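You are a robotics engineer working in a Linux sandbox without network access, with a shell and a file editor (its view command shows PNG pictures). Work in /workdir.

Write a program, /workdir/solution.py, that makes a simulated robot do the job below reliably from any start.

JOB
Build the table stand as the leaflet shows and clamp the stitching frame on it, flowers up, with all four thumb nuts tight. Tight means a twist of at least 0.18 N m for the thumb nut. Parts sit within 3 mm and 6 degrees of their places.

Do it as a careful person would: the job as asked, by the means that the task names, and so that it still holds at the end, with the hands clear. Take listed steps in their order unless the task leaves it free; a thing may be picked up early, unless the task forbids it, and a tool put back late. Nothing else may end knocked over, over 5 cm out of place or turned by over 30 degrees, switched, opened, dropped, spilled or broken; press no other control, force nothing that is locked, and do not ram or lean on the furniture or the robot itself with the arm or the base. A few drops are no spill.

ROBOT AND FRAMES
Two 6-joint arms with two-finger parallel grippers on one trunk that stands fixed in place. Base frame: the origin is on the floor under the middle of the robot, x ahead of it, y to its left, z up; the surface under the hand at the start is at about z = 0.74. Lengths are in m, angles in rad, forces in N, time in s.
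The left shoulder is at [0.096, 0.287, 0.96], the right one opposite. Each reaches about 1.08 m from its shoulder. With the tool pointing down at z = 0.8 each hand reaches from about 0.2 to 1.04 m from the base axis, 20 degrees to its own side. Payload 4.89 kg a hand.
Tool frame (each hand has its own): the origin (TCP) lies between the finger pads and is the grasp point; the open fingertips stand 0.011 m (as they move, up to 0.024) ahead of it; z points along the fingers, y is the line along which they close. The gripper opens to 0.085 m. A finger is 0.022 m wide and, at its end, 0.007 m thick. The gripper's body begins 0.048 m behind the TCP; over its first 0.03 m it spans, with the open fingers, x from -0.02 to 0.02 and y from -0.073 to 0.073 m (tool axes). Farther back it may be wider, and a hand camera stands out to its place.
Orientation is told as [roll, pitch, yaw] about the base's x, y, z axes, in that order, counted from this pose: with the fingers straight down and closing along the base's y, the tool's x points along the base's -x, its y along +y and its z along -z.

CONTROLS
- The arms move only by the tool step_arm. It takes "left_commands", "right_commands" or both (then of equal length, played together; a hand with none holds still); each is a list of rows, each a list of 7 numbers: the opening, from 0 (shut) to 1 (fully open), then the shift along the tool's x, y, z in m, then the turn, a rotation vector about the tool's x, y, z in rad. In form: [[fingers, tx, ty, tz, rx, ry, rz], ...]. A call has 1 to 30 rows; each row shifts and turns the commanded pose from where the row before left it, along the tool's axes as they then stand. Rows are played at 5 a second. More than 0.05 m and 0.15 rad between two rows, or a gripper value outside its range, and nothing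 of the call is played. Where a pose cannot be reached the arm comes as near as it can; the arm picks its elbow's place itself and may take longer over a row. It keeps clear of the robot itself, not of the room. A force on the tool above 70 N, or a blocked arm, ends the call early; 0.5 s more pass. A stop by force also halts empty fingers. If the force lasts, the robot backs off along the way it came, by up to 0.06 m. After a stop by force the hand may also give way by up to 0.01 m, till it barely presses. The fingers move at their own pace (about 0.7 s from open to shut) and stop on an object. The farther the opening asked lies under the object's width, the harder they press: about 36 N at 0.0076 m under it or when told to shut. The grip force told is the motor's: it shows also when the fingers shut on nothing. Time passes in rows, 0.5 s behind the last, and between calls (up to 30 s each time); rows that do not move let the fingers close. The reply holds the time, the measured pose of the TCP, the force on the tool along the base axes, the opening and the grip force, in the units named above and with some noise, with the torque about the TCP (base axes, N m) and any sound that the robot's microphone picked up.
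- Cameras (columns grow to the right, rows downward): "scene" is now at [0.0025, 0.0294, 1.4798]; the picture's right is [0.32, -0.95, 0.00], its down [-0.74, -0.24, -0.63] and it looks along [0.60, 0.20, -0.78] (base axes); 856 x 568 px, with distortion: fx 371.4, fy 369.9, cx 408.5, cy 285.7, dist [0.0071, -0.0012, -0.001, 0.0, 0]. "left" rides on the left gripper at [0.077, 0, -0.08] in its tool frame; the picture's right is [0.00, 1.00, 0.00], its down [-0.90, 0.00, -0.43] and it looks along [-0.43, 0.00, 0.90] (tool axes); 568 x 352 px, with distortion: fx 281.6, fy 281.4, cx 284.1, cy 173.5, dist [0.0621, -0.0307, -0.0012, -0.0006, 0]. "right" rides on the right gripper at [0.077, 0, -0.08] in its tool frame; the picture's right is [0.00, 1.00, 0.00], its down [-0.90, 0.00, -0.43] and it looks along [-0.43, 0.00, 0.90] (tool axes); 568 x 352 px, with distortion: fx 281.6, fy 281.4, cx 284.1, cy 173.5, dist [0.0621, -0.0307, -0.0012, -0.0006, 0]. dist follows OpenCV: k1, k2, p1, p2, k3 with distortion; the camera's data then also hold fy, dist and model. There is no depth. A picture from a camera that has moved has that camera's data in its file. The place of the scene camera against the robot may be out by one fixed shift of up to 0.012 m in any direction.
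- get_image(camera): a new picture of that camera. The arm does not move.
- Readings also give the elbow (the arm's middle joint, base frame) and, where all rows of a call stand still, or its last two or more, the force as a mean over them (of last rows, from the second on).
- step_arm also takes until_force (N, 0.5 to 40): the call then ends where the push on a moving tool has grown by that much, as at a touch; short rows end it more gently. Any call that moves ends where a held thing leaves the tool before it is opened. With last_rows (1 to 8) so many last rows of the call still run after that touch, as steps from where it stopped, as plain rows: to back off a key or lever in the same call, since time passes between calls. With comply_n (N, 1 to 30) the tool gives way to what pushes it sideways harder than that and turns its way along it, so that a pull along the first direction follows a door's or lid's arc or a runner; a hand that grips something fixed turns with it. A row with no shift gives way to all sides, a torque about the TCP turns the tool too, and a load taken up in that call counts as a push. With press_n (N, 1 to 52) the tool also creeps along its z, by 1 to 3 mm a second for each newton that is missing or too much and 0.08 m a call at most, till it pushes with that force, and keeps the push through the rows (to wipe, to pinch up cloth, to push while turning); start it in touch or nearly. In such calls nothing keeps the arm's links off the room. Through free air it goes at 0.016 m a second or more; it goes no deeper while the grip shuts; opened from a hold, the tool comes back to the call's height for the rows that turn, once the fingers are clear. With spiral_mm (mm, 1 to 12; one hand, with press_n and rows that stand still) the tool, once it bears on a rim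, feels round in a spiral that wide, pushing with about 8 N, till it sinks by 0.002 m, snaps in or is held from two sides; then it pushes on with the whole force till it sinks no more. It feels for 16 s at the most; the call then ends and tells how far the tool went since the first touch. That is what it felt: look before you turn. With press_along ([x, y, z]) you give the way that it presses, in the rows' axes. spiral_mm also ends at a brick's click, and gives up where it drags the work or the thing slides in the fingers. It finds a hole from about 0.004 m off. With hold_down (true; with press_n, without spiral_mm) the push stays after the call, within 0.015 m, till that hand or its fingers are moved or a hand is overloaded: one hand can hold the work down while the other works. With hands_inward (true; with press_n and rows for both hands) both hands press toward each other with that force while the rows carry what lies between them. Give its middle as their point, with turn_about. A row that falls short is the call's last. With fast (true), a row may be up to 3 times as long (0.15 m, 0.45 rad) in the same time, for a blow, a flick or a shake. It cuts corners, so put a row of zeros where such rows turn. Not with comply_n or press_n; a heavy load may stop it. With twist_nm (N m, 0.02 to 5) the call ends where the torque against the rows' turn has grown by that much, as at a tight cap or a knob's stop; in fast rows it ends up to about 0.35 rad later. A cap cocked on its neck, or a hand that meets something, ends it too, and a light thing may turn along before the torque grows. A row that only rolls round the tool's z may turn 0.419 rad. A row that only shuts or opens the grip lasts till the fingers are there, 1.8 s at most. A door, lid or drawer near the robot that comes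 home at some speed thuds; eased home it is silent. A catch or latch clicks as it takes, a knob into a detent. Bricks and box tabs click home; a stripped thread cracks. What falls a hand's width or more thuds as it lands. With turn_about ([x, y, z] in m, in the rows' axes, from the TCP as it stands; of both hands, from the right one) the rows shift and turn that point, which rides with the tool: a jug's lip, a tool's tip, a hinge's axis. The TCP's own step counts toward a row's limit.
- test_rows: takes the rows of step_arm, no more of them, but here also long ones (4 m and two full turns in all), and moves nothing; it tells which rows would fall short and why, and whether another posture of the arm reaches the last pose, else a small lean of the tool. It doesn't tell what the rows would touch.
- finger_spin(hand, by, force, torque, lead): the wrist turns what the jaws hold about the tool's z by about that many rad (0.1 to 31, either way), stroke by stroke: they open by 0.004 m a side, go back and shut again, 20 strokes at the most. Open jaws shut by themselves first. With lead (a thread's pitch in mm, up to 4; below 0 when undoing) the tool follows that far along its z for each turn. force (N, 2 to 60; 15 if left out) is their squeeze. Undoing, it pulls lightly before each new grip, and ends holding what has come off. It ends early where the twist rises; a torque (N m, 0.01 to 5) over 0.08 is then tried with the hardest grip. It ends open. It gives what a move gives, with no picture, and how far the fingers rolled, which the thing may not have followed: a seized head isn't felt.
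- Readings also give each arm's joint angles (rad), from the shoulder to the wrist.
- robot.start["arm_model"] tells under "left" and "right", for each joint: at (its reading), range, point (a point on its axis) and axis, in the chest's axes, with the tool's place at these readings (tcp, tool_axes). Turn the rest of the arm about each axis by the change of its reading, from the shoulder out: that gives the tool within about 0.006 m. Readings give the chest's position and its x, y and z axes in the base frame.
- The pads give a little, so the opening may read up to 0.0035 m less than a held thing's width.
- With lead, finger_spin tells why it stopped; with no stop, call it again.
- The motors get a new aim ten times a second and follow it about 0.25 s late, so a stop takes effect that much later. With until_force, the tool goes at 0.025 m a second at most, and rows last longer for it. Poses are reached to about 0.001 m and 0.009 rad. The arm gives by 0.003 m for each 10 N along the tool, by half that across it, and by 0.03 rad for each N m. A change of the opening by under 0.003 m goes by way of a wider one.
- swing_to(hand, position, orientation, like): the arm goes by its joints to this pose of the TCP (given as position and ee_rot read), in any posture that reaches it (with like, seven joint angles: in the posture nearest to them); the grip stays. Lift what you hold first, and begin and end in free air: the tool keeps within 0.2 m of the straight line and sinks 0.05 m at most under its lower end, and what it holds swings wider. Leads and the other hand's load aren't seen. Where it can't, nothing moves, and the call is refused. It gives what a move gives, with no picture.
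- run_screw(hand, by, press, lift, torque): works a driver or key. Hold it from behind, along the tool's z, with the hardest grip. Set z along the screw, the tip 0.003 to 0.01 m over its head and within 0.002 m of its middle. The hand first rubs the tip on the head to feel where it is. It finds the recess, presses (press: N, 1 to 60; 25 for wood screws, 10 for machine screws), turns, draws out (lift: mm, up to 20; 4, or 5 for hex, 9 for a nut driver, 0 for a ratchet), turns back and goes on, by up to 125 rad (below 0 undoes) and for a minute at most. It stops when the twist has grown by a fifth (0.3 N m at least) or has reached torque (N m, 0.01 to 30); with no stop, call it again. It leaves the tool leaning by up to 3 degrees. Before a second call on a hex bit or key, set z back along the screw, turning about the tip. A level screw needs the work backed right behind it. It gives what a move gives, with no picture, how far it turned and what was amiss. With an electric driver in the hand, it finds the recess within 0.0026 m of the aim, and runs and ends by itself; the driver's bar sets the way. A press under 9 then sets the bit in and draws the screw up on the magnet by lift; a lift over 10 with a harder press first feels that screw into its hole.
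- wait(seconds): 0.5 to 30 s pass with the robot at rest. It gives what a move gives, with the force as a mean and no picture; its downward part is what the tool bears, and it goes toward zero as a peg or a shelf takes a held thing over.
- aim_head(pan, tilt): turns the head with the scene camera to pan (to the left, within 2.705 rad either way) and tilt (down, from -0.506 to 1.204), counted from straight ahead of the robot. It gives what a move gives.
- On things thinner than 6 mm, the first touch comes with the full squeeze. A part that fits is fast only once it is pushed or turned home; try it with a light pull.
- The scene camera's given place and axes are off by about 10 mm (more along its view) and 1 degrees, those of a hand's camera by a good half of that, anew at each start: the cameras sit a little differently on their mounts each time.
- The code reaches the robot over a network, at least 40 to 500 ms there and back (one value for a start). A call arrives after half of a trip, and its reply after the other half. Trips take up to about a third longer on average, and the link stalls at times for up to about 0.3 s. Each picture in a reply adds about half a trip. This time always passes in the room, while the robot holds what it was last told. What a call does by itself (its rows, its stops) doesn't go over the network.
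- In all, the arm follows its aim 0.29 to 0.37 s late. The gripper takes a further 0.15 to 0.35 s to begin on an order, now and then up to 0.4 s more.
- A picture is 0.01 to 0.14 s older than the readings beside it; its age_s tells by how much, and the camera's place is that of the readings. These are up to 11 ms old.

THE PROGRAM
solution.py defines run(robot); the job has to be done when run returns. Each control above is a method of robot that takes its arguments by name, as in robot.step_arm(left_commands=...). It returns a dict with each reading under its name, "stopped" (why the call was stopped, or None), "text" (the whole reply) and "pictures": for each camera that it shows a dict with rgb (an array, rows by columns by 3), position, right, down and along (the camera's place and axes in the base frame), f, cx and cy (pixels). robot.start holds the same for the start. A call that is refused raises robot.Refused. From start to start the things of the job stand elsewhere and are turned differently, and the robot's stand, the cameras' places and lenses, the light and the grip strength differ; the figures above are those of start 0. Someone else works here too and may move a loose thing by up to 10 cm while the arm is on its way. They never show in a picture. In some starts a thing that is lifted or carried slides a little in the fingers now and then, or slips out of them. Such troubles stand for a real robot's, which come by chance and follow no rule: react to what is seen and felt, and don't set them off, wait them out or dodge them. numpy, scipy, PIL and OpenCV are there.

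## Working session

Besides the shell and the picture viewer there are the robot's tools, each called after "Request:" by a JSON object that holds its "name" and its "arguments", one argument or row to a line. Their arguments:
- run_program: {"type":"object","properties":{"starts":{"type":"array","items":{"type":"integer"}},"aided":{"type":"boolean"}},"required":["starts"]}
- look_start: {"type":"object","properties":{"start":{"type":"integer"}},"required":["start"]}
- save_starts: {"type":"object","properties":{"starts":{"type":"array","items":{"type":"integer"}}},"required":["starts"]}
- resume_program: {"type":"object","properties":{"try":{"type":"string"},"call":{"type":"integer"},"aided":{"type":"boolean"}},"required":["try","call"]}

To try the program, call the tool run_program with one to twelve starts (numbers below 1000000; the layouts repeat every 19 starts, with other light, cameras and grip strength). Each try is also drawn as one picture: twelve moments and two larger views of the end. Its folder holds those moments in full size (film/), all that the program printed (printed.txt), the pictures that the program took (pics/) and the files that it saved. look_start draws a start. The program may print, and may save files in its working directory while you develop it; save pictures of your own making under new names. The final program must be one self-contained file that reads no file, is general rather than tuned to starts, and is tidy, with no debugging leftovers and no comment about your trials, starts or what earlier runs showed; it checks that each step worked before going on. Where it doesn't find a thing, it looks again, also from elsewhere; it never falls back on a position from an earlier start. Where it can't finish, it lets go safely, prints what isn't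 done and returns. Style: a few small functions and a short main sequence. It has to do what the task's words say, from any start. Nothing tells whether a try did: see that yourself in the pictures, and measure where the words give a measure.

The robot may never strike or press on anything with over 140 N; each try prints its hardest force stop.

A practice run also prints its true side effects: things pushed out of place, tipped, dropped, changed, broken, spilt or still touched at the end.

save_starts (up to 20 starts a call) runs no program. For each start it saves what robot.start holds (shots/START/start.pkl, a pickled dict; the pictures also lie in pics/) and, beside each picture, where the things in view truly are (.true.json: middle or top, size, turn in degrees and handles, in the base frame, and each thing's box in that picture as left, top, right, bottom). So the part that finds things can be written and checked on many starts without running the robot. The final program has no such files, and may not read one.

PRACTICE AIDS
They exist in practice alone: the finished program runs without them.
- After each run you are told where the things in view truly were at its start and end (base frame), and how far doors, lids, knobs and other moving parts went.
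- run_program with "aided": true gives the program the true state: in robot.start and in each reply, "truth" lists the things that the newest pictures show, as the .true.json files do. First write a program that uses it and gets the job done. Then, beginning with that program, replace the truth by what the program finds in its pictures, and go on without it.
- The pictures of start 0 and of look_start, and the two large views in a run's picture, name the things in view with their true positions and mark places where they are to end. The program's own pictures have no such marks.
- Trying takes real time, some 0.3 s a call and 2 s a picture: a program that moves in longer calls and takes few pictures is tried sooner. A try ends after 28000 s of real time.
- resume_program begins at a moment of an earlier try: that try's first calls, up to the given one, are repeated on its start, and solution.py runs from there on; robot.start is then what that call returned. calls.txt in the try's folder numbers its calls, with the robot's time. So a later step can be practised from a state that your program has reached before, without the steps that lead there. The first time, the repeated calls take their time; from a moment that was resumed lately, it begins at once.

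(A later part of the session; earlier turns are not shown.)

```bash
cd /workdir; cat src/e_plan.py src/f_bench.py
```

```text
# ---------------------------------------------------------------- choosing grips

# A grip: its point (mm), the axis it closes along, the width there, how far the fingertips reach past the point,
# how far the hand is set towards the camera's side so that the part's end shows, and what speaks against it.
Grip = collections.namedtuple('Grip', 'point axis width bite offset cost', defaults=[0, 0])
# A part: how deep it goes in (mm), how many turns of it are alike, what it goes on, its grips,
# and the ways it can lie (roll and pitch in degrees), the most upright first.
Part = collections.namedtuple('Part', 'depth turns base grips rests')
PARTS = {
    'dish': Part(6, 2, 'board', [Grip((0, 0, 18), 1, 41.9, 7)] + [Grip((38.3 * s, 0, 19), 0, 3, 7, cost=0.6) for s in BOTH] +
                 [Grip((0, 19.5 * s, 19), 1, 3, 7, cost=0.6) for s in BOTH], [(0, 0), (90, 0), (180, 0)]),
    'pincushion': Part(13, 24, 'board', [Grip((0, 0, 24), 0, 40, 5.5)], [(0, 0), (45.4, 0), (90, 0), (180, 0)]),
    'leg': Part(15, 4, 'board', [Grip((0, 0, 93), k, 24, 10) for k in (0, 1)], [(0, 0), (90, 0)]),
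    'side bar': Part(43, 1, 'leg', [Grip((0, 0, 8), 0, 39, 5, 15)], [(0, 0), (180, 0)]),
    'frame': Part(8, 1, 'side bar', [Grip((0, 67 * y, 9), 1, 16, 4, 40) for y in BOTH], [(0, 0)]),
    'toe clamp': Part(27, 1, 'leg', [Grip((0, 9, 11), 0, 24, 6), Grip((0, 0, 14), 1, 46, 5, cost=0.6)], [(0, 0), (0, 90), (0, -90), (-90, 0), (180, 0)]),
    'thumb nut': Part(7, 24, 'leg', [Grip((0, 0, 11), 0, 25.5, 6)], [(0, 0), (90, 0), (180, 0)]),
    'chart post': Part(15, 2, 'board', [Grip((0, 0, 149), 1, 14, 7), Grip((0, 0, 105), 0, 16, 7, cost=0.6)], [(90, 0)]),
    'card': Part(12, 2, 'chart post', [Grip((0, 0, 54), 1, 1.5, 10)], [(90, 0)]),
}
TILTS = np.radians([0, 6, -6, 12, -12, 18, -18, 25, -25, 35, -35, 45, -45, 55, -55, 64, -64])
Move = collections.namedtuple('Move', 'cost arm hold width opening goal')


def resting(kind, rest, z):
    """The pose of a part that lies so on a surface at this height, its middle over the origin."""
    T = pose(turn=Rotation.from_euler('xy', rest, degrees=True).as_rotvec())
    corners = carry(T, SHAPES[kind].corners)
    return shifted(T, (*-(T[:3, :3] @ SHAPES[kind].middle)[:2], z - corners[:, 2].min()))


def shows_tip(shape, hold):
    """Whether the hand's camera sees the lower end of a part that is held so."""
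    return (shape.entries((hold @ MOUNT)[:3, 3], shape.solids[0][1][0] + 0.003 * UP).min(1) > 1).any()


@functools.lru_cache(100)
def holds(kind, down, tilt):
    """Tool poses, in the part's frame, that grip it with the fingers closing level; each with its width and its cost."""
    down, found = np.array(down), []
    for grip in PARTS[kind].grips:
        axes = [np.eye(3)[grip.axis]]
        if kind in ROUND:
            first = np.arctan2(down[0], -down[1])
            axes = [level(first + a) for a in np.arange(12 if abs(down[2]) > 0.95 else 1) * np.pi / 12]
        for y in (sign * axis for axis in axes for sign in BOTH if abs(axis @ down) < 0.2):
            z = unit(down - y * (down @ y))
            nearest = np.eye(3)[np.argmax(abs(z))] * np.sign(z[np.argmax(abs(z))])
            z = nearest if nearest @ z > 0.97 else z
            T = pose((grip.point + np.cross(y, z) * grip.offset) / 1000)
            T[:3, :3] = np.c_[np.cross(y, z), y, z]
            for bite in {grip.bite, grip.bite - 7 * abs(np.sin(tilt))}:
                hold = T @ pose(turn=(0, tilt, 0)) @ pose(UP * (bite / 1000 - fingertip(grip.width / 1000)))
                found.append((hold, grip.width / 1000, grip.cost + 0.5 * (kind in TIPS and not shows_tip(SHAPES[kind], hold))))
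    return found


def backed(T, by):
    return T @ pose(-UP * by)


def alike(kind, goal):
    """The poses in which the part looks the same as at the goal."""
    return np.array([goal @ mm(yaw=360 * k / PARTS[kind].turns) for k in range(PARTS[kind].turns)])


def sits(part, T):
    """Whether the part is at this pose; a nut may be anywhere along its thread, and a card leans."""
    shift, turn = part.middle - Thing(part.kind, T).middle, turn_of(inv(T) @ part.T)
    shift *= {'thumb nut': (1, 1, 0.4), 'card': 0.6}.get(part.kind, 1)
    return norm(shift) < 0.003 and norm(turn[:2] if part.kind in ROUND else turn) < 0.1


class Planner:
    """Finds grips and moves among things that stay where they are."""

    def __init__(self, arms, things):
        self.arms, self.things, self.strains = arms, things, {}

    def strain(self, arm, T, kind, at, width, opening):
        """What speaks against gripping or letting go of a part at a pose with the tool at T; inf if it can't be done."""
        key = arm.side, opening, *np.round(T, 3).ravel()
        if key not in self.strains:
            part, self.strains[key] = Thing(kind, at), np.inf
            poses = np.array([T, T] + [backed(T, by) for by in (0.03, 0.06, 0.1)] + [shifted(T, UP * by) for by in (0.03, 0.06, 0.1, 0.14)])
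            spare = min(arm.spare(poses[:6]).min(), arm.spare(shifted(T, UP * (0.925 - part.low[2]))) + 0.02)
            if spare > 0.008 and Thing('hand', T, gripper(round(opening * 1000))).gap_to(part, 0.001) > 0.0005:
                near = [thing for thing in self.things if thing.is_near(part, 0.3)]
                gap = arm.room(poses, [width] + [opening] * 4 + [width] * 4, near, 0.01, 0.0015)
                if gap > 0.0015:
                    self.strains[key] = 0.6 * (1 - gap / 0.01) ** 2 + 10 * max(0, 0.05 - spare) + 0.8 * lean_of(T)
        return self.strains[key]

    def move(self, kind, start, goals):
        """The easiest way to take a part from this pose to one of the goals, or None."""
        easiest, bound = None, np.inf
        steepest = 0.03 if kind == 'thumb nut' and goals[0, 2, 3] > TABLE + 0.1 else 1.15
        for tilt, arm in itertools.product(TILTS, self.arms):
            ways = holds(kind, tuple(-start[2, :3]), tilt)
            for hold, width, cost in sorted(ways, key=lambda way: (start @ way[0])[:3, 0] @ (arm.foot - start[:3, 3]) > 0):
                ends, cost = goals @ hold, cost + 0.1 * (arm.sign < 0)
                least = np.where(-ends[:, 2, 2] > np.cos(steepest), 0.8 * lean_of(ends), np.inf)
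                if cost + 0.8 * lean_of(start @ hold) + least.min() >= bound:
                    continue
                narrow = self.strain(arm, start @ hold, kind, start, width, width + 0.009)
                if cost + narrow + least.min() >= bound:
                    continue
                pick, opening = min((narrow + 0.15, width + 0.009),
                                    (self.strain(arm, start @ hold, kind, start, width, width + 0.018), width + 0.018))
                spare, roll = arm.posture(ends)[:2]
                for k in np.argsort(abs(roll)):
                    if spare[k] > 0.008 and cost + pick + least[k] < bound:
                        total = cost + pick + self.strain(arm, ends[k], kind, goals[k], width, width + 0.008)
                        if total < bound:
                            easiest, bound = Move(total, arm, hold, width, opening, goals[k]), total - 0.04
        return easiest

    def relays(self, part, spots, height):
        """Moves that lay the part at one of these spots of the table, no less upright than it is."""
        spots = [spot for spot in spots if all(thing.gap_from(np.array([[*spot, height]]), 0.05) > 0.045 for thing in self.things)]
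        for rest, spot in itertools.product(PARTS[part.kind].rests, spots[:14]):
            lying = resting(part.kind, rest, height)
            for yaws in np.radians([[0, 30], [60, 90], [120, 150]]) if lying[2, 2] > part.T[2, 2] - 0.3 else ():
                stops = [Thing(part.kind, pose((*spot, 0), UP * yaw) @ lying) for yaw in (*yaws, *yaws + np.pi)]
                stops = [alike(part.kind, stop.T) for stop in stops if all(stop.gap_to(thing) > 0.01 for thing in self.things)]
                if stops and (move := self.move(part.kind, part.T, np.concatenate(stops))):
                    yield move

    def relay(self, part, goals, spots, height):
        """The best move to the table from which the part can go on to one of the goals; failing that,
        one that leaves it more nearly upright; or None."""
        options = [(-np.inf, None)]
        spots = sorted(spots, key=lambda spot: norm(spot - part.middle[:2]) + norm(spot - goals[0, :2, 3]))
        for move in itertools.islice(self.relays(part, spots, height), 12):
            if onward := self.move(part.kind, move.goal, goals):
                options.append((-move.cost - 1.5 * onward.cost, move))
                if onward.cost < 0.6:
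                    break
            elif move.goal[2, 2] > part.T[2, 2] + 0.3:
                options.append((-10 - move.cost, move))
        return best(options)[1]


# Where the parts go, in the leaflet's order, from the middle of the board's underside; y points away from the dish.
STEPS = [
    ('dish', [mm(-40, -112, 16)]),
    ('pincushion', [mm(55, -112, 9)]),
    ('leg', [mm(x, y, 7) for x, y in POSTS]),
    ('side bar', [mm(119.5 * x, 0, 112, 90 - 90 * x) for x in BOTH]),
    ('frame', [mm(0, 0, 124)]),
    ('toe clamp', [mm(x, np.sign(y) * 86, 128, 90 - 90 * np.sign(y)) for x, y in POSTS]),
    ('thumb nut', [mm(x, y, 148) for x, y in POSTS]),
    ('chart post', [mm(0, 122, 7)]),
    ('card', [mm(0, 122, 152)]),
]


# ---------------------------------------------------------------- knowing where things are

LOOSE = {'frame': 1, 'side bar': 2, 'dish': 1, 'pincushion': 1, 'holder': 1, 'toe clamp': 4, 'thumb nut': 4}
AREA = (0.25, -0.5), (1.1, 0.85)


class Bench:
    """The two arms and what is known of the things on the table."""

    def __init__(self, robot):
        self.arms = [Arm(robot, side) for side in ('left', 'right')]
        self.board = Thing('board', np.eye(4))
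        self.all = [self.board, Thing('leaflet', np.eye(4))]
        for rack, *contents in RACKS:
            self.all.append(rack := Thing(*rack))
            for kind, seat in contents:
                self.all.append(Thing(kind, seat, on=rack, seats={rack: seat}))
        self.all += [Thing(kind, np.eye(4)) for kind, count in LOOSE.items() for _ in range(count)]
        self.lost, self.spots = [thing for thing in self.all if not thing.on], []
        self.arm, self.held, self.just_reviewed = self.arms[0], None, False

    def known(self, *without):
        """The things whose places are known, but for these and what rides on them."""
        gone = [*self.lost, *without]
        return [thing for thing in self.all if thing not in gone and thing.on not in gone and thing is not self.held]

    def mounted(self, kind, place):
        """The part of this kind that sits at this place of the stand, or None."""
        there = (self.board.T @ place)[:3, 3]
        return next((t for t in self.known() if t.on is self.board and t.kind == kind and norm(t.T[:3, 3] - there) < 0.02), None)

    def whole(self, base):
        """A thing and what rides on it, as one."""
        riders = [(thing.shape, inv(base.T) @ thing.T) for thing in self.all if thing.on is base]
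        return Thing(base.kind, base.T, joined([(base.shape, np.eye(4))] + riders) if riders else base.shape)

    def shift(self, base, T):
        change = T @ inv(base.T)
        for thing in self.all:
            if base in (thing, thing.on):
                thing.move_to(change @ thing.T)

    def lose(self, thing):
        thing.on = None
        self.lost += [thing] * (thing not in self.lost)

    def found(self, thing, T):
        self.shift(thing, T)
        self.lost.remove(thing)

    def go(self, target, arm=None):
        (arm or self.arm).travel(target, [thing for thing in self.all if thing is not self.held])

    def use(self, arm):
        """Take the other arm out of the way."""
        for other in self.arms:
            if other is not arm and not other.parked:
                self.go(other.park, other)
            other.parked = other is not arm
        self.arm = arm
        return arm

    def survey(self, arm):
        """Pictures of this arm's half of the table from high up."""
        views, rows = [], [(0.45, 0), (0.58, 0.06), (0.68, 0.15)]
        self.use(arm).opening = 0 if arm.load else 0.085
        for y, order in zip((0.15 + 0.43 * arm.sign, 0.13 + 0.15 * arm.sign), (1, -1)):
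            for x, ahead in rows[::order]:
                self.go(arm.looking((x, y, 1.15), (x + ahead, y, TABLE)))
                views.append(arm.look(arm.load))
        return views

    def circle(self, arm, point):
        """Pictures of a place from four sides."""
        views, toward = [], unit((arm.foot - point) * (1, 1, 0))
        self.use(arm).opening = 0 if arm.load else 0.085
        for turn, back in ((-1.9, 0.12), (-0.6, 0.2), (0.6, 0.06), (1.9, 0.12)):
            heading = np.arctan2(-toward[1], -toward[0]) + turn
            for k, height in itertools.product(np.arange(0, 0.4, 0.02), (1.06, 1.12, 1.18)):
                eye = point * (1, 1, 0) + k * toward - back * level(heading) + UP * height
                T = arm.looking(eye, point + 0.3 * k * toward - 0.02 * level(heading), heading)
                if arm.spare(T) > 0.02 and arm.is_free(T[None], self.known()):
                    self.go(T)
                    views.append(arm.look(arm.load))
                    break
        return views

    def find_board(self, camera, views):
        """The bare board, as a camera shows it that is still to be corrected."""
        found = []
        for T in itertools.islice(Mosaic(views, *AREA).guesses(self.board.shape, pose(UP * TABLE), (), np.pi / 2, 3), 4):
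            board = fit(Thing('board', T), views, reaches=(12, 8, 6, 4, 3), camera=camera)
            found.append((likeness(board, views), board.T))
            camera.fix = np.eye(4)
        log('  board', [(round(s, 2), pp(T)) for s, T in found])
        return best(found + [(0, None)])

    def calibrate(self, arm):
        """Survey the table, and correct the hand camera by the board's edges, seen from all sides."""
        views, first = self.survey(arm), self.board in self.lost
        for view in views:
            arm.camera.learn_tint(view)
        score, T = self.find_board(arm.camera, views) if first else (1, self.board.T)
        if score < 0.45:
            raise Setback('the board is not found')
        near, spread = self.circle(arm, T[:3, 3] + 0.011 * UP), (0.02, 0.02, 0.003 * first, 0, 0, 0.1)
        board = fit(Thing('board', T), near, spread, reaches=(16, 12, 8, 6, 4), camera=arm.camera)
        board = max((Thing('board', board.T @ mm(yaw=90 * k)) for k in range(4)), key=lambda thing: likeness(thing, near))
        fit(board, views + near, spread, reaches=(4, 3, 2, 2, 2), camera=arm.camera)
        log('  calibrated', arm.side, pp(board.T), round(likeness(board, near), 2), pp(arm.camera.fix))
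        if likeness(board, near) < 0.7:
            arm.camera.fix = np.eye(4)
            self.lose(self.board)
            raise Setback('the board is not where it was seen')
        if first:
            self.found(self.board, board.T)
        for view in views + near:
            del view.labels
        return views + near

    def rests(self, kind, thorough):
        """The ways in which a thing may lie on the table, in the holder, on the board or on the frame's cloth."""
        ways = PARTS[kind].rests if kind in PARTS and (thorough or kind == 'pincushion') else [(0, 0)]
        heights = [0] + [0.022] * (thorough and kind in PARTS)
        heights += [0.127] * (thorough and kind in PARTS and any(thing.kind == 'frame' and thing.on for thing in self.all))
        places = [*itertools.product(ways, heights)] + [((0, 0), 0.007)] * (kind == 'pincushion')
        return [resting(kind, way, self.board.T[2, 3] + height) for way, height in places]

    def sight(self, thing, views, spread=FLAT):
        """How well and where the pictures show a thing near its believed pose; a card's lean in its slot is left out."""
        seen = self.whole(thing) if thing is self.board else thing
        others = self.known(thing) if thing is self.board else [other for other in self.known() if other is not thing]
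        fits = []
        for lean in (0, -0.035, 0.035, -0.07, 0.07) if thing.kind == 'card' else (0,):
            score, T = best_fit(seen, [thing.T @ pose(turn=(lean, 0, 0))], views, spread, others)
            fits.append((score, T @ pose(turn=(-lean, 0, 0))))
        return best(fits)

    def recall(self, part, views):
        """Look for a lost part in and over the seats that it came from or was to go to."""
        others = self.known()
        for base, seat in part.seats.items():
            there = Thing(part.kind, base.T @ seat)
            if base not in others or any(other.kind == part.kind and other.overlaps(there) for other in others):
                continue
            starts = [shifted(there.T, UP * z) @ pose(turn=(lean, 0, 0))
                      for z in np.arange(0, PARTS[part.kind].depth + 4, 5) / 1000 for lean in (0, -0.06, 0.06)]
            score, T = best_fit(there, starts, best_views(there, views, others, 3), FREE, others)
            log('  recall', part.kind, base.kind, round(score, 2), pp(inv(there.T) @ T))
            if score > 0.45:
                self.found(part, T)
                if sits(part, there.T):
                    part.on = base
                    part.move_to(there.T)
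                return

    def seek(self, views, thorough):
        """Look for the lost things in these pictures."""
        mosaic = Mosaic(views, *AREA)
        for kind in dict.fromkeys(thing.kind for thing in self.all if thing in self.lost):
            for thing in [thing for thing in self.lost if thing.kind == kind]:
                self.recall(thing, views)
            if lost := [thing for thing in self.lost if thing.kind == kind]:
                outline, least = (LEAFLET_FOOT, 0.25) if kind == 'leaflet' else (SHAPES[kind], 0.45 + 0.05 * thorough)
                found = mosaic.search(self.whole(lost[0]), outline, self.rests(kind, thorough), self.known(), len(lost), least)
                for thing, seen in zip(lost, found):
                    self.found(thing, seen.T)
        return mosaic

    def get_to_know(self):
        """Correct both cameras, then find every thing and the places of the table where a part may be set down."""
        views = []
        for arm in self.arms:
            views += keep_trying(lambda: self.calibrate(arm), lambda: arm.settle(), 3)
        self.spots = self.seek(views, False).bare_spots()
        if self.lost:
            self.seek(views, True)
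        self.spots += [thing.middle[:2] for thing in self.known() if thing.kind in PARTS and not thing.on]

    def shows(self, thing, views):
        """The pictures that should show the thing best; none if even these would show little of it."""
        others = [other for other in self.known() if other is not thing]
        near = best_views(thing, views, others, 3)
        edges = near and len(thing.shape.edges_from(thing.own(near[0].T[:3, 3])))
        return near if near and len(near[0].shown(thing, others)) > 0.25 * edges + 12 else []

    def review(self, views):
        """Drop from the known things those that these pictures should show but don't, and look for them anew."""
        for thing in sorted(self.known(), key=lambda thing: bool(thing.on)):
            if thing.on is not self.board and thing in self.known() and (near := self.shows(thing, views)):
                score, T = self.sight(thing, near)
                log('  review', thing.kind, round(score, 2), pp(inv(thing.T) @ T))
                if score > (0.2 if thing.kind == 'leaflet' else 0.3 if thing.on else 0.42):
                    self.shift(thing, T)
                else:
                    self.lose(thing)
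        if self.lost:
            self.seek(views, True)

    def look_again(self, kind):
        """Look round the hand's place, and over the whole table if the stand or a part of this kind is still missing."""
        first, self.just_reviewed = self.arm, True
        views = self.circle(first, first.tool[:3, 3] * (1, 1, 0) + UP * TABLE)
        self.review(views)
        if any(thing.kind in (kind, 'board') and thing is not self.held for thing in self.all if thing not in self.known()):
            self.review(views + [view for arm in sorted(self.arms, key=lambda arm: arm is first) for view in self.survey(arm)])


def keep_trying(action, remedy, times):
    """Do the action; after each setback apply the remedy and do it anew."""
    for attempt in range(times):
        try:
            if attempt:
                remedy()
            return action()
        except Setback as setback:
            log('SETBACK', str(setback)[:150])
            if attempt == times - 1:
                raise
```

```bash
cd /workdir; cat src/g_job.py; cat build.py lg.sh ed.py
```

```text
# ---------------------------------------------------------------- measuring from close by

def measure(bench, part, view):
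    """Correct a lying part's pose; True if it was about right."""
    spin = 0.2 * (part.kind not in ROUND or lean_of(part.T) > 0.2)
    score, T = bench.sight(part, [view], (0.004, 0.004, 0, 0, 0, spin))
    log('  seen', round(score, 2), pp(inv(part.T) @ T))
    dev_fit(part, T, bench.known(part))  # dev
    if score < 0.35:
        raise Setback(f'the {part.kind} is not where it was')
    before = part.T
    part.move_to(T)
    return sits(part, before)


def measure_in_hand(arm, view, trust=1.09):
    """Correct where the held part sits in the fingers; False if it is not seen there. It is taken to have slid,
    or to have turned as well, only where that fits clearly better."""
    held, roll, fits = arm.carried(view.tool), 0.04 if arm.load.kind == 'frame' else 0.002, []
    for slide, pitch in ((0, 0), (0.003, 0), (0.003, 0.05)):
        changes = itertools.product((0, 1.5 * slide, 3 * slide), (0, -3 * pitch, 3 * pitch))
        starts = [shifted(view.tool, -UP * down) @ pose(turn=(0, turn, 0)) @ arm.load.T for down, turn in set(changes)]
        fits.append(best_fit(held, starts, [view], (0.002, 0.0002, slide, roll, pitch, 0.003), (), view.tool))
    sideways = [norm((T @ inv(arm.load.T) - view.tool)[:2, 3]) for _, T in fits]
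    score, T = fits[np.argmax([score / trust ** k / (1 + (sideways[k] / 0.005) ** 4) for k, (score, _) in enumerate(fits)])]
    log('  in hand', round(score, 2), pp(inv(view.tool) @ T @ inv(arm.load.T)), 'of', *[round(s, 2) for s, _ in fits])
    dev_fit(held, T, [])  # dev
    if score > 0.35:
        arm.load.move_to(inv(view.tool) @ T)
        if held.kind in TIPS:
            measure_tip(arm, view)
    return score > 0.35


def measure_tip(arm, view):
    """Correct the held part's swing in the fingers by its lower end alone, if that shows."""
    tip, lever = Thing(arm.load.kind, view.tool @ arm.load.T, TIPS[arm.load.kind]), norm(arm.load.T[:3, 3])
    starts = [view.tool @ pose(turn=(0, swing / lever, 0)) @ arm.load.T for swing in np.linspace(-0.005, 0.005, 9)]
    score, T = best_fit(tip, starts, [view], (0, 0, 0, 0.0003 / lever, 0.002 / lever, 0), (), view.tool, (2, 2, 2))
    log('  tip', round(score, 2), len(view.shown(tip, ())), (inv(view.tool) @ T - arm.load.T)[:3, 3] * 1000)
    dev_fit(tip, T, [])  # dev
    if score > 0.5:
        arm.load.move_to(inv(view.tool) @ T)


def measure_stand(bench, view, hiding=()):
    """Correct the stand's pose; False if it is not where it was."""
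    others = [*bench.known(bench.board), *hiding]
    stand = fit(bench.whole(bench.board), [view], (0.001, 0.001, 0, 0, 0, 0.005), others, (6, 4, 3, 2, 2))
    score = likeness(stand, [view], others)
    log('  stand', round(score, 2), len(view.shown(stand, others)), pp(inv(bench.board.T) @ stand.T, 2))
    if score > 0.33:
        bench.shift(bench.board, stand.T)
    trusted, bench.just_reviewed = bench.just_reviewed and bench.board not in bench.lost, False
    return score > 0.33 or trusted


def measure_seat(bench, view, held, seat):
    """The seat's pose in the room, by the edges of just those parts that take the held one."""
    kind, goal = PARTS[held.kind].base, Thing(held.kind, bench.board.T @ seat)
    bases = [thing for thing in bench.known() if thing.kind == kind and thing.is_near(goal, 0.005)]
    base = Thing(kind, bench.board.T, joined([(thing.shape, inv(bench.board.T) @ thing.T) for thing in bases], 0.003))
    others = [thing for thing in bench.known() if thing not in bases] + [held]
    fit(base, [view], (0.0003, 0.0003, 0, 0, 0, 0.02 if kind == 'chart post' else 0.001), others, (3, 2, 2))
    log('  seat', round(likeness(base, [view], others), 2), len(view.shown(base, others)), pp(inv(goal.T) @ base.T @ seat, 2))
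    return base.T @ seat


def is_seen_sitting(bench, part, views):
    """Whether the pictures show the part at the pose that it is believed to have."""
    spin = 0.1 * (part.kind not in ROUND)
    fits = [bench.sight(part, views, spread) for spread in ((0.002, 0.002, 0, 0, 0, spin), (0.002, 0.002, 0.003, 0.05, 0.05, spin))]
    score, T = fits[int(fits[1][0] > 1.3 * fits[0][0])]
    log('  placed', part.kind, round(score, 2), pp(inv(part.T) @ T), 'of', *[round(s, 2) for s, _ in fits])
    dev_fit(part, T, bench.known(part))  # dev
    return score > 0.4 and sits(Thing(part.kind, T), part.T)


# ---------------------------------------------------------------- feeling a part into its seat

def peck(arm, T, depth, tries):
    """Dip the load into its opening, where that was seen and round about; gives the tool's end pose once it goes in."""
    across, along = 0.0005 * T[:3, 1], (0.0005 + 0.005 * norm(arm.load.T[:3, 3])) * np.cross(T[:3, 1], UP)
    for k in range(tries):
        here = shifted(T, np.sqrt(k) * (along * np.cos(2.4 * k) + across * np.sin(2.4 * k)))
        arm.move(shifted(here, UP * (depth + 0.003)), step=0.02)
        here = shifted(here, (here - arm.tool)[:3, :3] @ arm.load.T[:3, 3] * (1, 1, 0))
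        dip, torque = [shifted(here, UP * (depth - z / 1000)) for z in (-1, 1, 3.3, 5.5, 5.5)], arm.torque
        arm.play(dip, until_force=25)
        sunk, cocked = T[2, 3] + depth - arm.tool[2, 3], is_wide(arm.load) and norm(arm.torque - torque) > 0.13
        log('    peck', k, pp(pose(-T[:3, 3]) @ arm.tool @ inv(T) @ pose(T[:3, 3]), 2), 'F', arm.force, 'M', arm.torque - torque, arm.time)
        if sunk > 0.0033 and not cocked:
            return here
        T = shifted(T, UP * max(0, -sunk - 0.001))
    arm.play([shifted(arm.aim, UP * (arm.tool - arm.aim)[2, 3])])


def is_wide(part):
    return part.kind in ('side bar', 'frame')


def spiral(arm, T, depth):
    """Feel round on the rim for the opening; gives the tool's end pose if the load sinks in."""
    arm.move(shifted(T, UP * (max(depth, arm.tool[2, 3] - T[2, 3]) + 0.0015)), step=0.01)
    arm.play([arm.aim] * 2, press_n=9, spiral_mm=4, press_along=(-arm.aim[2, :3]).tolist())
    arm.take_up()
    log('    spiral', pp(pose(-T[:3, 3]) @ arm.tool @ inv(T) @ pose(T[:3, 3]), 2), arm.force, arm.time, tail(arm.reply))
    if arm.tool[2, 3] < T[2, 3] + depth - 0.003:
        return shifted(arm.aim, UP * (T - arm.aim)[2, 3])


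def lower(arm, T, depth):
    """Lower the load till it sits with the tool at T; False if it sticks much higher up."""
    end = shifted(T, -0.002 * UP)
    for force in (8, 18):
        arm.play(arm.between(arm.aim, end, 0.003) + [end] * 2, until_force=force)
        log('    lower', pp(pose(-T[:3, 3]) @ arm.tool @ inv(T) @ pose(T[:3, 3]), 2), arm.force, arm.torque, arm.time)
        if arm.tool[2, 3] < T[2, 3] + 0.002:
            break
    return arm.tool[2, 3] < T[2, 3] + 0.4 * depth


def insert(arm, T, depth):
    """Bring the load into a seat of this depth, with the tool to end at about T; False if it does not go in."""
    end = peck(arm, T, depth, 9 if is_wide(arm.load) else DEV.get('pecks', 6))
    if end is None and not is_wide(arm.load):
        end = spiral(arm, T, depth)
    return end is not None and lower(arm, end, depth)


def spin(arm):
    """Turn a nut down by some strokes; True once it is tight."""
    arm.call('finger_spin', hand=arm.side, by=31, force=15, torque=TWIST, lead=1)
    arm.take_up()
    log('    spin', pp(arm.tool), arm.force, arm.width, arm.time, tail(arm.reply))
    if arm.stopped and 'torque asked for' not in arm.stopped:
        raise Setback(f'the nut does not turn: {arm.stopped}')
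    return bool(arm.stopped)


def start_thread(arm, T, depth):
    """Set the nut on the stud and give it its first turns."""
    arm.move(shifted(T, UP * (depth + 0.003)), step=0.01)
    arm.play([shifted(T, UP * (depth - z)) for z in (0, 0.002, 0.002, 0.002)])
    log('    on stud', (arm.tool - T)[:3, 3] * 1000, arm.force)
    spin(arm)
    return True


# ---------------------------------------------------------------- picking and putting

TWIST = 0.26


def reach_for(bench, part, move):
    """Look at the part from close by and bring the open fingers round it; gives the tool's pose there."""
    arm = bench.use(move.arm)
    arm.opening = move.opening
    bench.go(backed(part.T @ move.hold, 0.075))
    if part.on is bench.board:
        if not measure_stand(bench, arm.look()):
            raise Setback('the stand is not where it was')
    elif not measure(bench, part, arm.look()):
        arm.move(backed(part.T @ move.hold, 0.075))
        measure(bench, part, arm.look())
    T = part.T @ move.hold
    arm.move(backed(T, 0.05), T, until_force=8)
    return T


def grip(part, move):
    move.arm.grip(0)
    log('  gripped', round(float(move.arm.width) * 1000, 1), 'of', move.width * 1000, move.arm.force, move.arm.time)
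    if not max(move.width - 0.004, 0.0007) < move.arm.width < move.width + 0.003:
        raise Setback(f'the {part.kind} is not in the grip')


def pick(bench, part, move):
    """Grip the part and lift it off."""
    arm, T = move.arm, reach_for(bench, part, move)
    miss = pose((inv(T) @ arm.tool)[:3, 3] * (1, 0, 1), turn_of(inv(T) @ arm.tool) * (0, 1, 0))
    grip(part, move)
    bench.held, part.on = part, None
    arm.load, arm.gripped = Thing(part.kind, inv(move.hold @ miss)), float(arm.width)
    arm.move(shifted(arm.aim, UP * 0.03), step=0.011)


def draw_back(arm, opening):
    arm.grip(opening)
    arm.move(backed(arm.aim, 0.025), backed(arm.aim, 0.085), step=0.03)


def let_go(bench, T, on=None):
    """Leave the held part at this pose and draw back."""
    arm, part = bench.arm, bench.held
    part.move_to(T)
    arm.load, bench.held, part.on = None, None, on
    draw_back(arm, max(arm.gripped + 0.008, float(arm.width)))


def put(bench, seat):
    """Fit the held part into its seat on the stand, and see that it sits there."""
    arm, part = bench.arm, bench.held
    depth, feel = PARTS[part.kind].depth / 1000, start_thread if part.kind == 'thumb nut' else insert
    part.seats, trust = {**part.seats, bench.board: seat}, 1.09
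    for _ in range(4):
        bench.go(shifted(bench.board.T @ seat @ inv(arm.load.T), UP * (depth + 0.06)))
        view = arm.look()
        if not measure_in_hand(arm, view, trust):
            raise Setback(f'the {part.kind} is not seen in the hand')
        held = arm.carried(view.tool)
        if not measure_stand(bench, view, [held]):
            bench.look_again('board')
        elif feel(arm, dev_offset(measure_seat(bench, view, held, seat)) @ inv(arm.load.T), depth):
            break
        else:
            trust = 1.02
    else:
        raise Setback(f'the {part.kind} does not go in')
    let_go(bench, shifted(bench.board.T @ seat, UP * 0.003 * (part.kind == 'thumb nut')), bench.board)
    if not is_seen_sitting(bench, part, [arm.look()]):
        bench.lose(part)
        raise Setback(f'the {part.kind} does not sit in its place')


def set_down(bench, goal):
    """Put the held part on the table, or back into its rack."""
    arm = bench.arm
    bench.go(shifted(goal @ inv(arm.load.T), UP * 0.03))
    measure_in_hand(arm, arm.look())
    insert(arm, goal @ inv(arm.load.T), 0.012)
    let_go(bench, goal)


def recover(bench, kind):
    """After a setback: free the hand, look at the place again, and put back what is still held."""
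    arm = bench.arm
    arm.settle()
    if arm.load and 0.6 * arm.gripped < arm.width < arm.gripped + 0.004:
        arm.move(shifted(arm.aim, UP * 0.045), step=0.01)
    else:
        if bench.held:
            bench.lose(bench.held)
        arm.load = bench.held = None
        draw_back(arm, min(max(arm.opening, float(arm.width) + 0.008), 0.085))
    bench.look_again(kind)
    if bench.held:
        set_down(bench, bench.held.T)


# ---------------------------------------------------------------- the job

def choose(bench, kind, place):
    """The part of this kind that is easiest to move, its move, and whether that ends at the place or on the table.
    One that lies in the way at the place comes first."""
    goals = alike(kind, bench.board.T @ place)
    parts = [thing for thing in bench.known() if thing.kind == kind and thing.on is not bench.board]
    parts = [part for part in parts if part.is_near(Thing(kind, goals[0]), 0.02)] or parts
    planners = {part: Planner(bench.arms, bench.known(part)) for part in parts}
    moves = [(-move.cost, part, move) for part in parts if (move := planners[part].move(kind, part.T, goals))]
    if moves:
        return *best(moves)[1:], True
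    for part in parts:
        if move := planners[part].relay(part, goals, bench.spots, bench.board.T[2, 3]):
            return part, move, False
    raise Setback(f'no {kind} can be taken')


def mount(bench, kind, place):
    """Take a part of this kind to this place of the stand, by way of the table if it needs another grip."""
    for _ in range(4):
        if part := bench.mounted(kind, place):
            return part
        part, move, direct = choose(bench, kind, place)
        seat = inv(bench.board.T) @ move.goal
        log(kind, pp(place, 0), direct, round(move.cost, 2), move.arm.side, pp(part.T), pp(inv(move.hold)), round(move.opening, 3), '' if direct else pp(move.goal))
        pick(bench, part, move)
        dev_drop(bench)  # dev
        if direct:
            put(bench, seat)
        else:
            set_down(bench, move.goal)
    raise Setback(f'no grip takes the {kind} to its place')


def visit(bench, part):
    """Bring the open fingers round a part that is on the stand; gives the move and the tool's pose."""
    move = Planner(bench.arms, bench.known(part)).move(part.kind, part.T, part.T[None])
    if not move:
        raise Setback(f'the {part.kind} on the stand cannot be reached')
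    log('visit', part.kind, round(move.cost, 2), move.arm.side)
    return move, reach_for(bench, part, move)


def square_up(bench, clamp):
    """Straighten a loose clamp on its stud by gripping it once."""
    move, _ = visit(bench, clamp)
    grip(clamp, move)
    draw_back(move.arm, move.width + 0.008)


def tighten(bench, nut, place):
    """Turn a nut that is on its stud down till it is tight."""
    nut.move_to(bench.board.T @ place @ mm(z=1.5))
    move, T = visit(bench, nut)
    bench.lose(nut)
    for _ in range(5):
        if spin(move.arm):
            bench.found(nut, bench.board.T @ place)
            nut.on = bench.board
            return draw_back(move.arm, float(move.arm.width))
        move.arm.opening = float(move.arm.width)
        move.arm.move(T)
    raise Setback('the nut does not get tight')


def fasten(bench, kind, place):
    """Put a nut on this stud, over a straight clamp, and make it tight."""
    if not bench.mounted(kind, place):
        under = (bench.board.T @ place)[:3, 3]
        square_up(bench, min((t for t in bench.known() if t.kind == 'toe clamp'), key=lambda t: norm(t.middle - under)))
    tighten(bench, mount(bench, kind, place), place)


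def build(bench, left):
    """Work through the steps, and strike each off once it is done."""
    if not dev_restore(bench):  # dev
        bench.get_to_know()
    for kind, places in STEPS:
        step = fasten if kind == 'thumb nut' else mount
        for place in sorted(places, key=lambda T: -norm((bench.board.T @ T)[:3, 3] - bench.arms[0].foot)):
            if RESUME and bench.mounted(kind, place): left.remove(kind); continue  # dev
            dev_save(bench, kind)  # dev
            if kind == STOP_AT: raise Setback('stop')  # dev
            keep_trying(lambda: step(bench, kind, place), lambda: recover(bench, kind), 6)
            left.remove(kind)
    dev_save(bench, kind)  # dev
    dev_end(bench)  # dev


def inspect(bench):
    """The parts that pictures from all sides do not show in their places."""
    views = bench.circle(bench.arms[0], bench.board.middle + 0.07 * UP)
    bench.shift(bench.board, bench.sight(bench.board, views)[1])
    parts = [(part, bench.shows(part, views)) for part in bench.known() if part.on is bench.board]
    return [part.kind for part, near in parts if near and not is_seen_sitting(bench, part, near)]


def withdraw(bench):
    """Put back what is held, and take both hands clear."""
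    with contextlib.suppress(Setback):
        bench.arm.settle()
        if bench.held:
            bench.arm.move(shifted(bench.arm.aim, UP * 0.045), step=0.01)
            set_down(bench, bench.held.T)
        draw_back(bench.arm, min(float(bench.arm.width) + 0.008, 0.085))
    with contextlib.suppress(Setback):
        bench.use(None)


def run(robot):
    robot = dev_start(robot)  # dev
    bench = Bench(robot)
    left = [kind for kind, places in STEPS for _ in places]
    try:
        build(bench, left)
        left = inspect(bench)
    except Setback as setback:
        print('stopped:', setback)
    withdraw(bench)
    print('not done: ' + ', '.join(left) if left else 'the stand is built and the frame is clamped')
import glob,sys,re
src=''.join(open(f).read() for f in sorted(glob.glob('/workdir/src/[a-z]_*.py')))
args=dict(a.split('=',1) for a in sys.argv[1:] if '=' in a)
if 'final' in sys.argv:
    src=''.join(l for l in src.splitlines(True) if not l.rstrip().endswith('# dev') and not l.lstrip().startswith('log('))
else:
    src=src.replace("[], [0, 0], None, None  # dev","[], [0, 0], %r, %r  # dev"%(args.get('stop'),args.get('resume')))
src=src.replace('TRACE, DEV = [], {}','TRACE, DEV = [], '+args.get('dev','{}'))
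if 'final' in sys.argv: src=src.replace('dev_offset(measure_seat(bench, view, held, seat))','measure_seat(bench, view, held, seat)').replace('\n        bench.get_to_know()','\n    bench.get_to_know()')
compile(src,'solution.py','exec'); open('/workdir/solution.py','w').write(src); print(len(src.splitlines()),'lines')
#!/bin/bash
# lg.sh run from to : filtered log
grep -v "   mount \|   miss \|   pic \|   travel \|^  review\|^  board" runs/$1/log.txt | awk 'f||/^====/{f=1;print}' | sed 's/np.float64//g; s/stopped in row/row/; s/the force on the tool changed by as much as was asked; the commanded/UF/' | cut -c1-${4:-190} | sed -n "${2:-1},${3:-400}p"
def sub(f,a,b):
    f='/workdir/src/'+f if '/' not in f else f
    s=open(f).read(); assert s.count(a)==1,(f,a,s.count(a)); open(f,'w').write(s.replace(a,b))
def cut(f,a,b,new):
    f='/workdir/src/'+f; s=open(f).read(); i=s.index(a); j=s.index(b,i) if b else len(s); open(f,'w').write(s[:i]+new+s[j:])
```

```bash
cd /workdir; ls runs | grep 013; for s in 1 18 19 26 16 14 11 13 2 23 25 28; do echo "== $s"; grep -n "SETBACK\|TEXT" runs/013_start$s/log.txt | cut -c1-200 | head -12; tail -n 3 runs/013_start$s/printed.txt | cut -c1-200; done
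```

```text
013_start1
013_start11
013_start13
013_start14
013_start16
013_start18
013_start19
013_start2
013_start23
013_start25
013_start26
013_start28
== 1
2:   TEXT step_arm ["right joints allow a turn about the tool's z of: [4.014, -1.92]"]
5:   TEXT step_arm ["left joints allow a turn about the tool's z of: [2.443, -3.491]"]
10:   TEXT step_arm ["left joints allow a turn about the tool's z of: [2.618, -3.491]"]
15:   TEXT step_arm ["left joints allow a turn about the tool's z of: [2.618, -3.316]"]
20:   TEXT step_arm ["left joints allow a turn about the tool's z of: [2.967, -2.967]"]
25:   TEXT step_arm ["left joints allow a turn about the tool's z of: [2.967, -2.967]"]
30:   TEXT step_arm ["left joints allow a turn about the tool's z of: [2.967, -2.967]"]
36:   TEXT step_arm ["left joints allow a turn about the tool's z of: [0.873, -5.236]"]
41:   TEXT step_arm ["left joints allow a turn about the tool's z of: [1.92, -4.014]"]
46:   TEXT step_arm ["left joints allow a turn about the tool's z of: [3.316, -2.618]"]
51:   TEXT step_arm ["left joints allow a turn about the tool's z of: [4.712, -1.222]"]
57:   TEXT step_arm ["left joints allow a turn about the tool's z of: [1.92, -4.014]"]
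the stand is built and the frame is clamped
== 18
2:   TEXT step_arm ["right joints allow a turn about the tool's z of: [4.014, -1.92]"]
5:   TEXT step_arm ["left joints allow a turn about the tool's z of: [2.443, -3.491]"]
10:   TEXT step_arm ["left joints allow a turn about the tool's z of: [2.618, -3.491]"]
15:   TEXT step_arm ["left joints allow a turn about the tool's z of: [2.618, -3.316]"]
20:   TEXT step_arm ["left joints allow a turn about the tool's z of: [2.967, -2.967]"]
25:   TEXT step_arm ["left joints allow a turn about the tool's z of: [2.967, -2.967]"]
30:   TEXT step_arm ["left joints allow a turn about the tool's z of: [2.967, -2.967]"]
36:   TEXT step_arm ["left joints allow a turn about the tool's z of: [0.873, -5.236]"]
41:   TEXT step_arm ["left joints allow a turn about the tool's z of: [1.92, -4.014]"]
46:   TEXT step_arm ["left joints allow a turn about the tool's z of: [3.316, -2.618]"]
51:   TEXT step_arm ["left joints allow a turn about the tool's z of: [4.712, -1.222]"]
57:   TEXT step_arm ["left joints allow a turn about the tool's z of: [1.92, -4.014]"]
the stand is built and the frame is clamped
== 19
2:   TEXT step_arm ["right joints allow a turn about the tool's z of: [4.014, -1.92]"]
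5:   TEXT step_arm ["left joints allow a turn about the tool's z of: [2.443, -3.491]"]
10:   TEXT step_arm ["left joints allow a turn about the tool's z of: [2.618, -3.491]"]
15:   TEXT step_arm ["left joints allow a turn about the tool's z of: [2.618, -3.316]"]
20:   TEXT step_arm ["left joints allow a turn about the tool's z of: [2.967, -2.967]"]
25:   TEXT step_arm ["left joints allow a turn about the tool's z of: [2.967, -2.967]"]
30:   TEXT step_arm ["left joints allow a turn about the tool's z of: [2.967, -2.967]"]
36:   TEXT step_arm ["left joints allow a turn about the tool's z of: [0.873, -5.236]"]
41:   TEXT step_arm ["left joints allow a turn about the tool's z of: [1.92, -4.014]"]
46:   TEXT step_arm ["left joints allow a turn about the tool's z of: [3.316, -2.618]"]
51:   TEXT step_arm ["left joints allow a turn about the tool's z of: [4.712, -1.222]"]
57:   TEXT step_arm ["left joints allow a turn about the tool's z of: [1.92, -4.014]"]
solution.py:1087: UserWarning: Gimbal lock detected. Setting third angle to zero since it is not possible to uniquely determine all angles.
  found = mosaic.search(self.whole(lost[0]), outline, self.rests(kind, thorough), self.known(), len(lost), least)
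the stand is built and the frame is clamped
== 26
2:   TEXT step_arm ["right joints allow a turn about the tool's z of: [4.014, -1.92]"]
5:   TEXT step_arm ["left joints allow a turn about the tool's z of: [2.443, -3.491]"]
10:   TEXT step_arm ["left joints allow a turn about the tool's z of: [2.618, -3.491]"]
15:   TEXT step_arm ["left joints allow a turn about the tool's z of: [2.618, -3.316]"]
20:   TEXT step_arm ["left joints allow a turn about the tool's z of: [2.967, -2.967]"]
25:   TEXT step_arm ["left joints allow a turn about the tool's z of: [2.967, -2.967]"]
30:   TEXT step_arm ["left joints allow a turn about the tool's z of: [2.967, -2.967]"]
36:   TEXT step_arm ["left joints allow a turn about the tool's z of: [0.873, -5.236]"]
41:   TEXT step_arm ["left joints allow a turn about the tool's z of: [1.92, -4.014]"]
46:   TEXT step_arm ["left joints allow a turn about the tool's z of: [3.316, -2.618]"]
51:   TEXT step_arm ["left joints allow a turn about the tool's z of: [4.712, -1.222]"]
57:   TEXT step_arm ["left joints allow a turn about the tool's z of: [1.92, -4.014]"]
the stand is built and the frame is clamped
== 16
2:   TEXT step_arm ["right joints allow a turn about the tool's z of: [4.014, -1.92]"]
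5:   TEXT step_arm ["left joints allow a turn about the tool's z of: [2.443, -3.491]"]
10:   TEXT step_arm ["left joints allow a turn about the tool's z of: [2.618, -3.491]"]
15:   TEXT step_arm ["left joints allow a turn about the tool's z of: [2.618, -3.316]"]
20:   TEXT step_arm ["left joints allow a turn about the tool's z of: [2.967, -2.967]"]
25:   TEXT step_arm ["left joints allow a turn about the tool's z of: [2.967, -2.967]"]
30:   TEXT step_arm ["left joints allow a turn about the tool's z of: [2.967, -2.967]"]
36:   TEXT step_arm ["left joints allow a turn about the tool's z of: [0.873, -5.061]"]
41:   TEXT step_arm ["left joints allow a turn about the tool's z of: [1.92, -4.014]"]
46:   TEXT step_arm ["left joints allow a turn about the tool's z of: [3.316, -2.618]"]
51:   TEXT step_arm ["left joints allow a turn about the tool's z of: [4.712, -1.222]"]
57:   TEXT step_arm ["left joints allow a turn about the tool's z of: [1.92, -4.014]"]
the stand is built and the frame is clamped
== 14
2:   TEXT step_arm ["right joints allow a turn about the tool's z of: [4.014, -1.92]"]
5:   TEXT step_arm ["left joints allow a turn about the tool's z of: [2.443, -3.491]"]
10:   TEXT step_arm ["left joints allow a turn about the tool's z of: [2.618, -3.491]"]
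15:   TEXT step_arm ["left joints allow a turn about the tool's z of: [2.618, -3.316]"]
20:   TEXT step_arm ["left joints allow a turn about the tool's z of: [2.967, -2.967]"]
25:   TEXT step_arm ["left joints allow a turn about the tool's z of: [2.967, -2.967]"]
30:   TEXT step_arm ["left joints allow a turn about the tool's z of: [2.967, -2.967]"]
36:   TEXT step_arm ["left joints allow a turn about the tool's z of: [0.873, -5.061]"]
41:   TEXT step_arm ["left joints allow a turn about the tool's z of: [1.92, -4.014]"]
46:   TEXT step_arm ["left joints allow a turn about the tool's z of: [3.316, -2.618]"]
51:   TEXT step_arm ["left joints allow a turn about the tool's z of: [4.712, -1.222]"]
57:   TEXT step_arm ["left joints allow a turn about the tool's z of: [1.92, -4.014]"]
not done: card, thumb nut
== 11
2:   TEXT step_arm ["right joints allow a turn about the tool's z of: [4.014, -1.92]"]
5:   TEXT step_arm ["left joints allow a turn about the tool's z of: [2.443, -3.491]"]
10:   TEXT step_arm ["left joints allow a turn about the tool's z of: [2.618, -3.491]"]
15:   TEXT step_arm ["left joints allow a turn about the tool's z of: [2.618, -3.316]"]
20:   TEXT step_arm ["left joints allow a turn about the tool's z of: [2.967, -2.967]"]
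25:   TEXT step_arm ["left joints allow a turn about the tool's z of: [2.967, -2.967]"]
30:   TEXT step_arm ["left joints allow a turn about the tool's z of: [2.967, -2.967]"]
36:   TEXT step_arm ["left joints allow a turn about the tool's z of: [0.873, -5.236]"]
41:   TEXT step_arm ["left joints allow a turn about the tool's z of: [1.92, -4.014]"]
46:   TEXT step_arm ["left joints allow a turn about the tool's z of: [3.316, -2.618]"]
51:   TEXT step_arm ["left joints allow a turn about the tool's z of: [4.712, -1.222]"]
57:   TEXT step_arm ["left joints allow a turn about the tool's z of: [1.92, -4.014]"]
not done: card, thumb nut
== 13
2:   TEXT step_arm ["right joints allow a turn about the tool's z of: [4.014, -1.92]"]
5:   TEXT step_arm ["left joints allow a turn about the tool's z of: [2.443, -3.491]"]
10:   TEXT step_arm ["left joints allow a turn about the tool's z of: [2.618, -3.491]"]
15:   TEXT step_arm ["left joints allow a turn about the tool's z of: [2.618, -3.316]"]
20:   TEXT step_arm ["left joints allow a turn about the tool's z of: [2.967, -2.967]"]
25:   TEXT step_arm ["left joints allow a turn about the tool's z of: [2.967, -2.967]"]
30:   TEXT step_arm ["left joints allow a turn about the tool's z of: [2.967, -2.967]"]
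36:   TEXT step_arm ["left joints allow a turn about the tool's z of: [0.873, -5.061]"]
41:   TEXT step_arm ["left joints allow a turn about the tool's z of: [1.92, -4.014]"]
46:   TEXT step_arm ["left joints allow a turn about the tool's z of: [3.316, -2.618]"]
51:   TEXT step_arm ["left joints allow a turn about the tool's z of: [4.712, -1.222]"]
57:   TEXT step_arm ["left joints allow a turn about the tool's z of: [1.92, -4.014]"]
stopped: the left arm was stopped: stopped in row 3 (left hand): the force on the tool changed by as much as was asked; the commanded pose now lies on the row's line, as far along as the tool got
not done: thumb nut, chart post, card
== 2
2:   TEXT step_arm ["right joints allow a turn about the tool's z of: [4.014, -1.92]"]
5:   TEXT step_arm ["left joints allow a turn about the tool's z of: [2.443, -3.491]"]
10:   TEXT step_arm ["left joints allow a turn about the tool's z of: [2.618, -3.491]"]
15:   TEXT step_arm ["left joints allow a turn about the tool's z of: [2.618, -3.316]"]
20:   TEXT step_arm ["left joints allow a turn about the tool's z of: [2.967, -2.967]"]
25:   TEXT step_arm ["left joints allow a turn about the tool's z of: [2.967, -2.967]"]
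30:   TEXT step_arm ["left joints allow a turn about the tool's z of: [2.967, -2.967]"]
36:   TEXT step_arm ["left joints allow a turn about the tool's z of: [0.873, -5.236]"]
41:   TEXT step_arm ["left joints allow a turn about the tool's z of: [1.92, -4.014]"]
46:   TEXT step_arm ["left joints allow a turn about the tool's z of: [3.316, -2.618]"]
51:   TEXT step_arm ["left joints allow a turn about the tool's z of: [4.712, -1.222]"]
57:   TEXT step_arm ["left joints allow a turn about the tool's z of: [1.92, -4.014]"]
stopped: the nut does not turn: it turns too hard, or the strokes slip, at about 0.23 N m
not done: thumb nut, thumb nut, thumb nut, thumb nut, chart post, card
== 23
2:   TEXT step_arm ["right joints allow a turn about the tool's z of: [4.014, -1.92]"]
5:   TEXT step_arm ["left joints allow a turn about the tool's z of: [2.443, -3.491]"]
10:   TEXT step_arm ["left joints allow a turn about the tool's z of: [2.618, -3.491]"]
15:   TEXT step_arm ["left joints allow a turn about the tool's z of: [2.618, -3.316]"]
20:   TEXT step_arm ["left joints allow a turn about the tool's z of: [2.967, -2.967]"]
25:   TEXT step_arm ["left joints allow a turn about the tool's z of: [2.967, -2.967]"]
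30:   TEXT step_arm ["left joints allow a turn about the tool's z of: [2.967, -2.967]"]
36:   TEXT step_arm ["left joints allow a turn about the tool's z of: [0.873, -5.236]"]
41:   TEXT step_arm ["left joints allow a turn about the tool's z of: [1.92, -4.014]"]
46:   TEXT step_arm ["left joints allow a turn about the tool's z of: [3.316, -2.618]"]
51:   TEXT step_arm ["left joints allow a turn about the tool's z of: [4.712, -1.222]"]
57:   TEXT step_arm ["left joints allow a turn about the tool's z of: [1.92, -4.014]"]
stopped: no leg can be taken
not done: leg, side bar, side bar, frame, toe clamp, toe clamp, toe clamp, toe clamp, thumb nut, thumb nut, thumb nut, thumb nut, chart post, card
== 25
2:   TEXT step_arm ["right joints allow a turn about the tool's z of: [4.014, -1.92]"]
5:   TEXT step_arm ["left joints allow a turn about the tool's z of: [2.443, -3.491]"]
10:   TEXT step_arm ["left joints allow a turn about the tool's z of: [2.618, -3.491]"]
15:   TEXT step_arm ["left joints allow a turn about the tool's z of: [2.618, -3.316]"]
20:   TEXT step_arm ["left joints allow a turn about the tool's z of: [2.967, -2.967]"]
25:   TEXT step_arm ["left joints allow a turn about the tool's z of: [2.967, -2.967]"]
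30:   TEXT step_arm ["left joints allow a turn about the tool's z of: [2.967, -2.967]"]
36:   TEXT step_arm ["left joints allow a turn about the tool's z of: [0.873, -5.236]"]
41:   TEXT step_arm ["left joints allow a turn about the tool's z of: [1.92, -4.014]"]
46:   TEXT step_arm ["left joints allow a turn about the tool's z of: [3.316, -2.618]"]
51:   TEXT step_arm ["left joints allow a turn about the tool's z of: [4.712, -1.222]"]
57:   TEXT step_arm ["left joints allow a turn about the tool's z of: [1.92, -4.014]"]
stopped: no leg can be taken
not done: leg, side bar, side bar, frame, toe clamp, toe clamp, toe clamp, toe clamp, thumb nut, thumb nut, thumb nut, thumb nut, chart post, card
== 28
2:   TEXT step_arm ["right joints allow a turn about the tool's z of: [4.014, -1.92]"]
5:   TEXT step_arm ["left joints allow a turn about the tool's z of: [2.443, -3.491]"]
10:   TEXT step_arm ["left joints allow a turn about the tool's z of: [2.618, -3.491]"]
15:   TEXT step_arm ["left joints allow a turn about the tool's z of: [2.618, -3.316]"]
20:   TEXT step_arm ["left joints allow a turn about the tool's z of: [2.967, -2.967]"]
25:   TEXT step_arm ["left joints allow a turn about the tool's z of: [2.967, -2.967]"]
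30:   TEXT step_arm ["left joints allow a turn about the tool's z of: [2.967, -2.967]"]
36:   TEXT step_arm ["left joints allow a turn about the tool's z of: [0.873, -5.236]"]
41:   TEXT step_arm ["left joints allow a turn about the tool's z of: [1.92, -4.014]"]
46:   TEXT step_arm ["left joints allow a turn about the tool's z of: [3.316, -2.618]"]
51:   TEXT step_arm ["left joints allow a turn about the tool's z of: [4.712, -1.222]"]
57:   TEXT step_arm ["left joints allow a turn about the tool's z of: [1.92, -4.014]"]
stopped: no pincushion can be taken
not done: pincushion, leg, leg, leg, leg, side bar, side bar, frame, toe clamp, toe clamp, toe clamp, toe clamp, thumb nut, thumb nut, thumb nut, thumb nut, chart post, card
```

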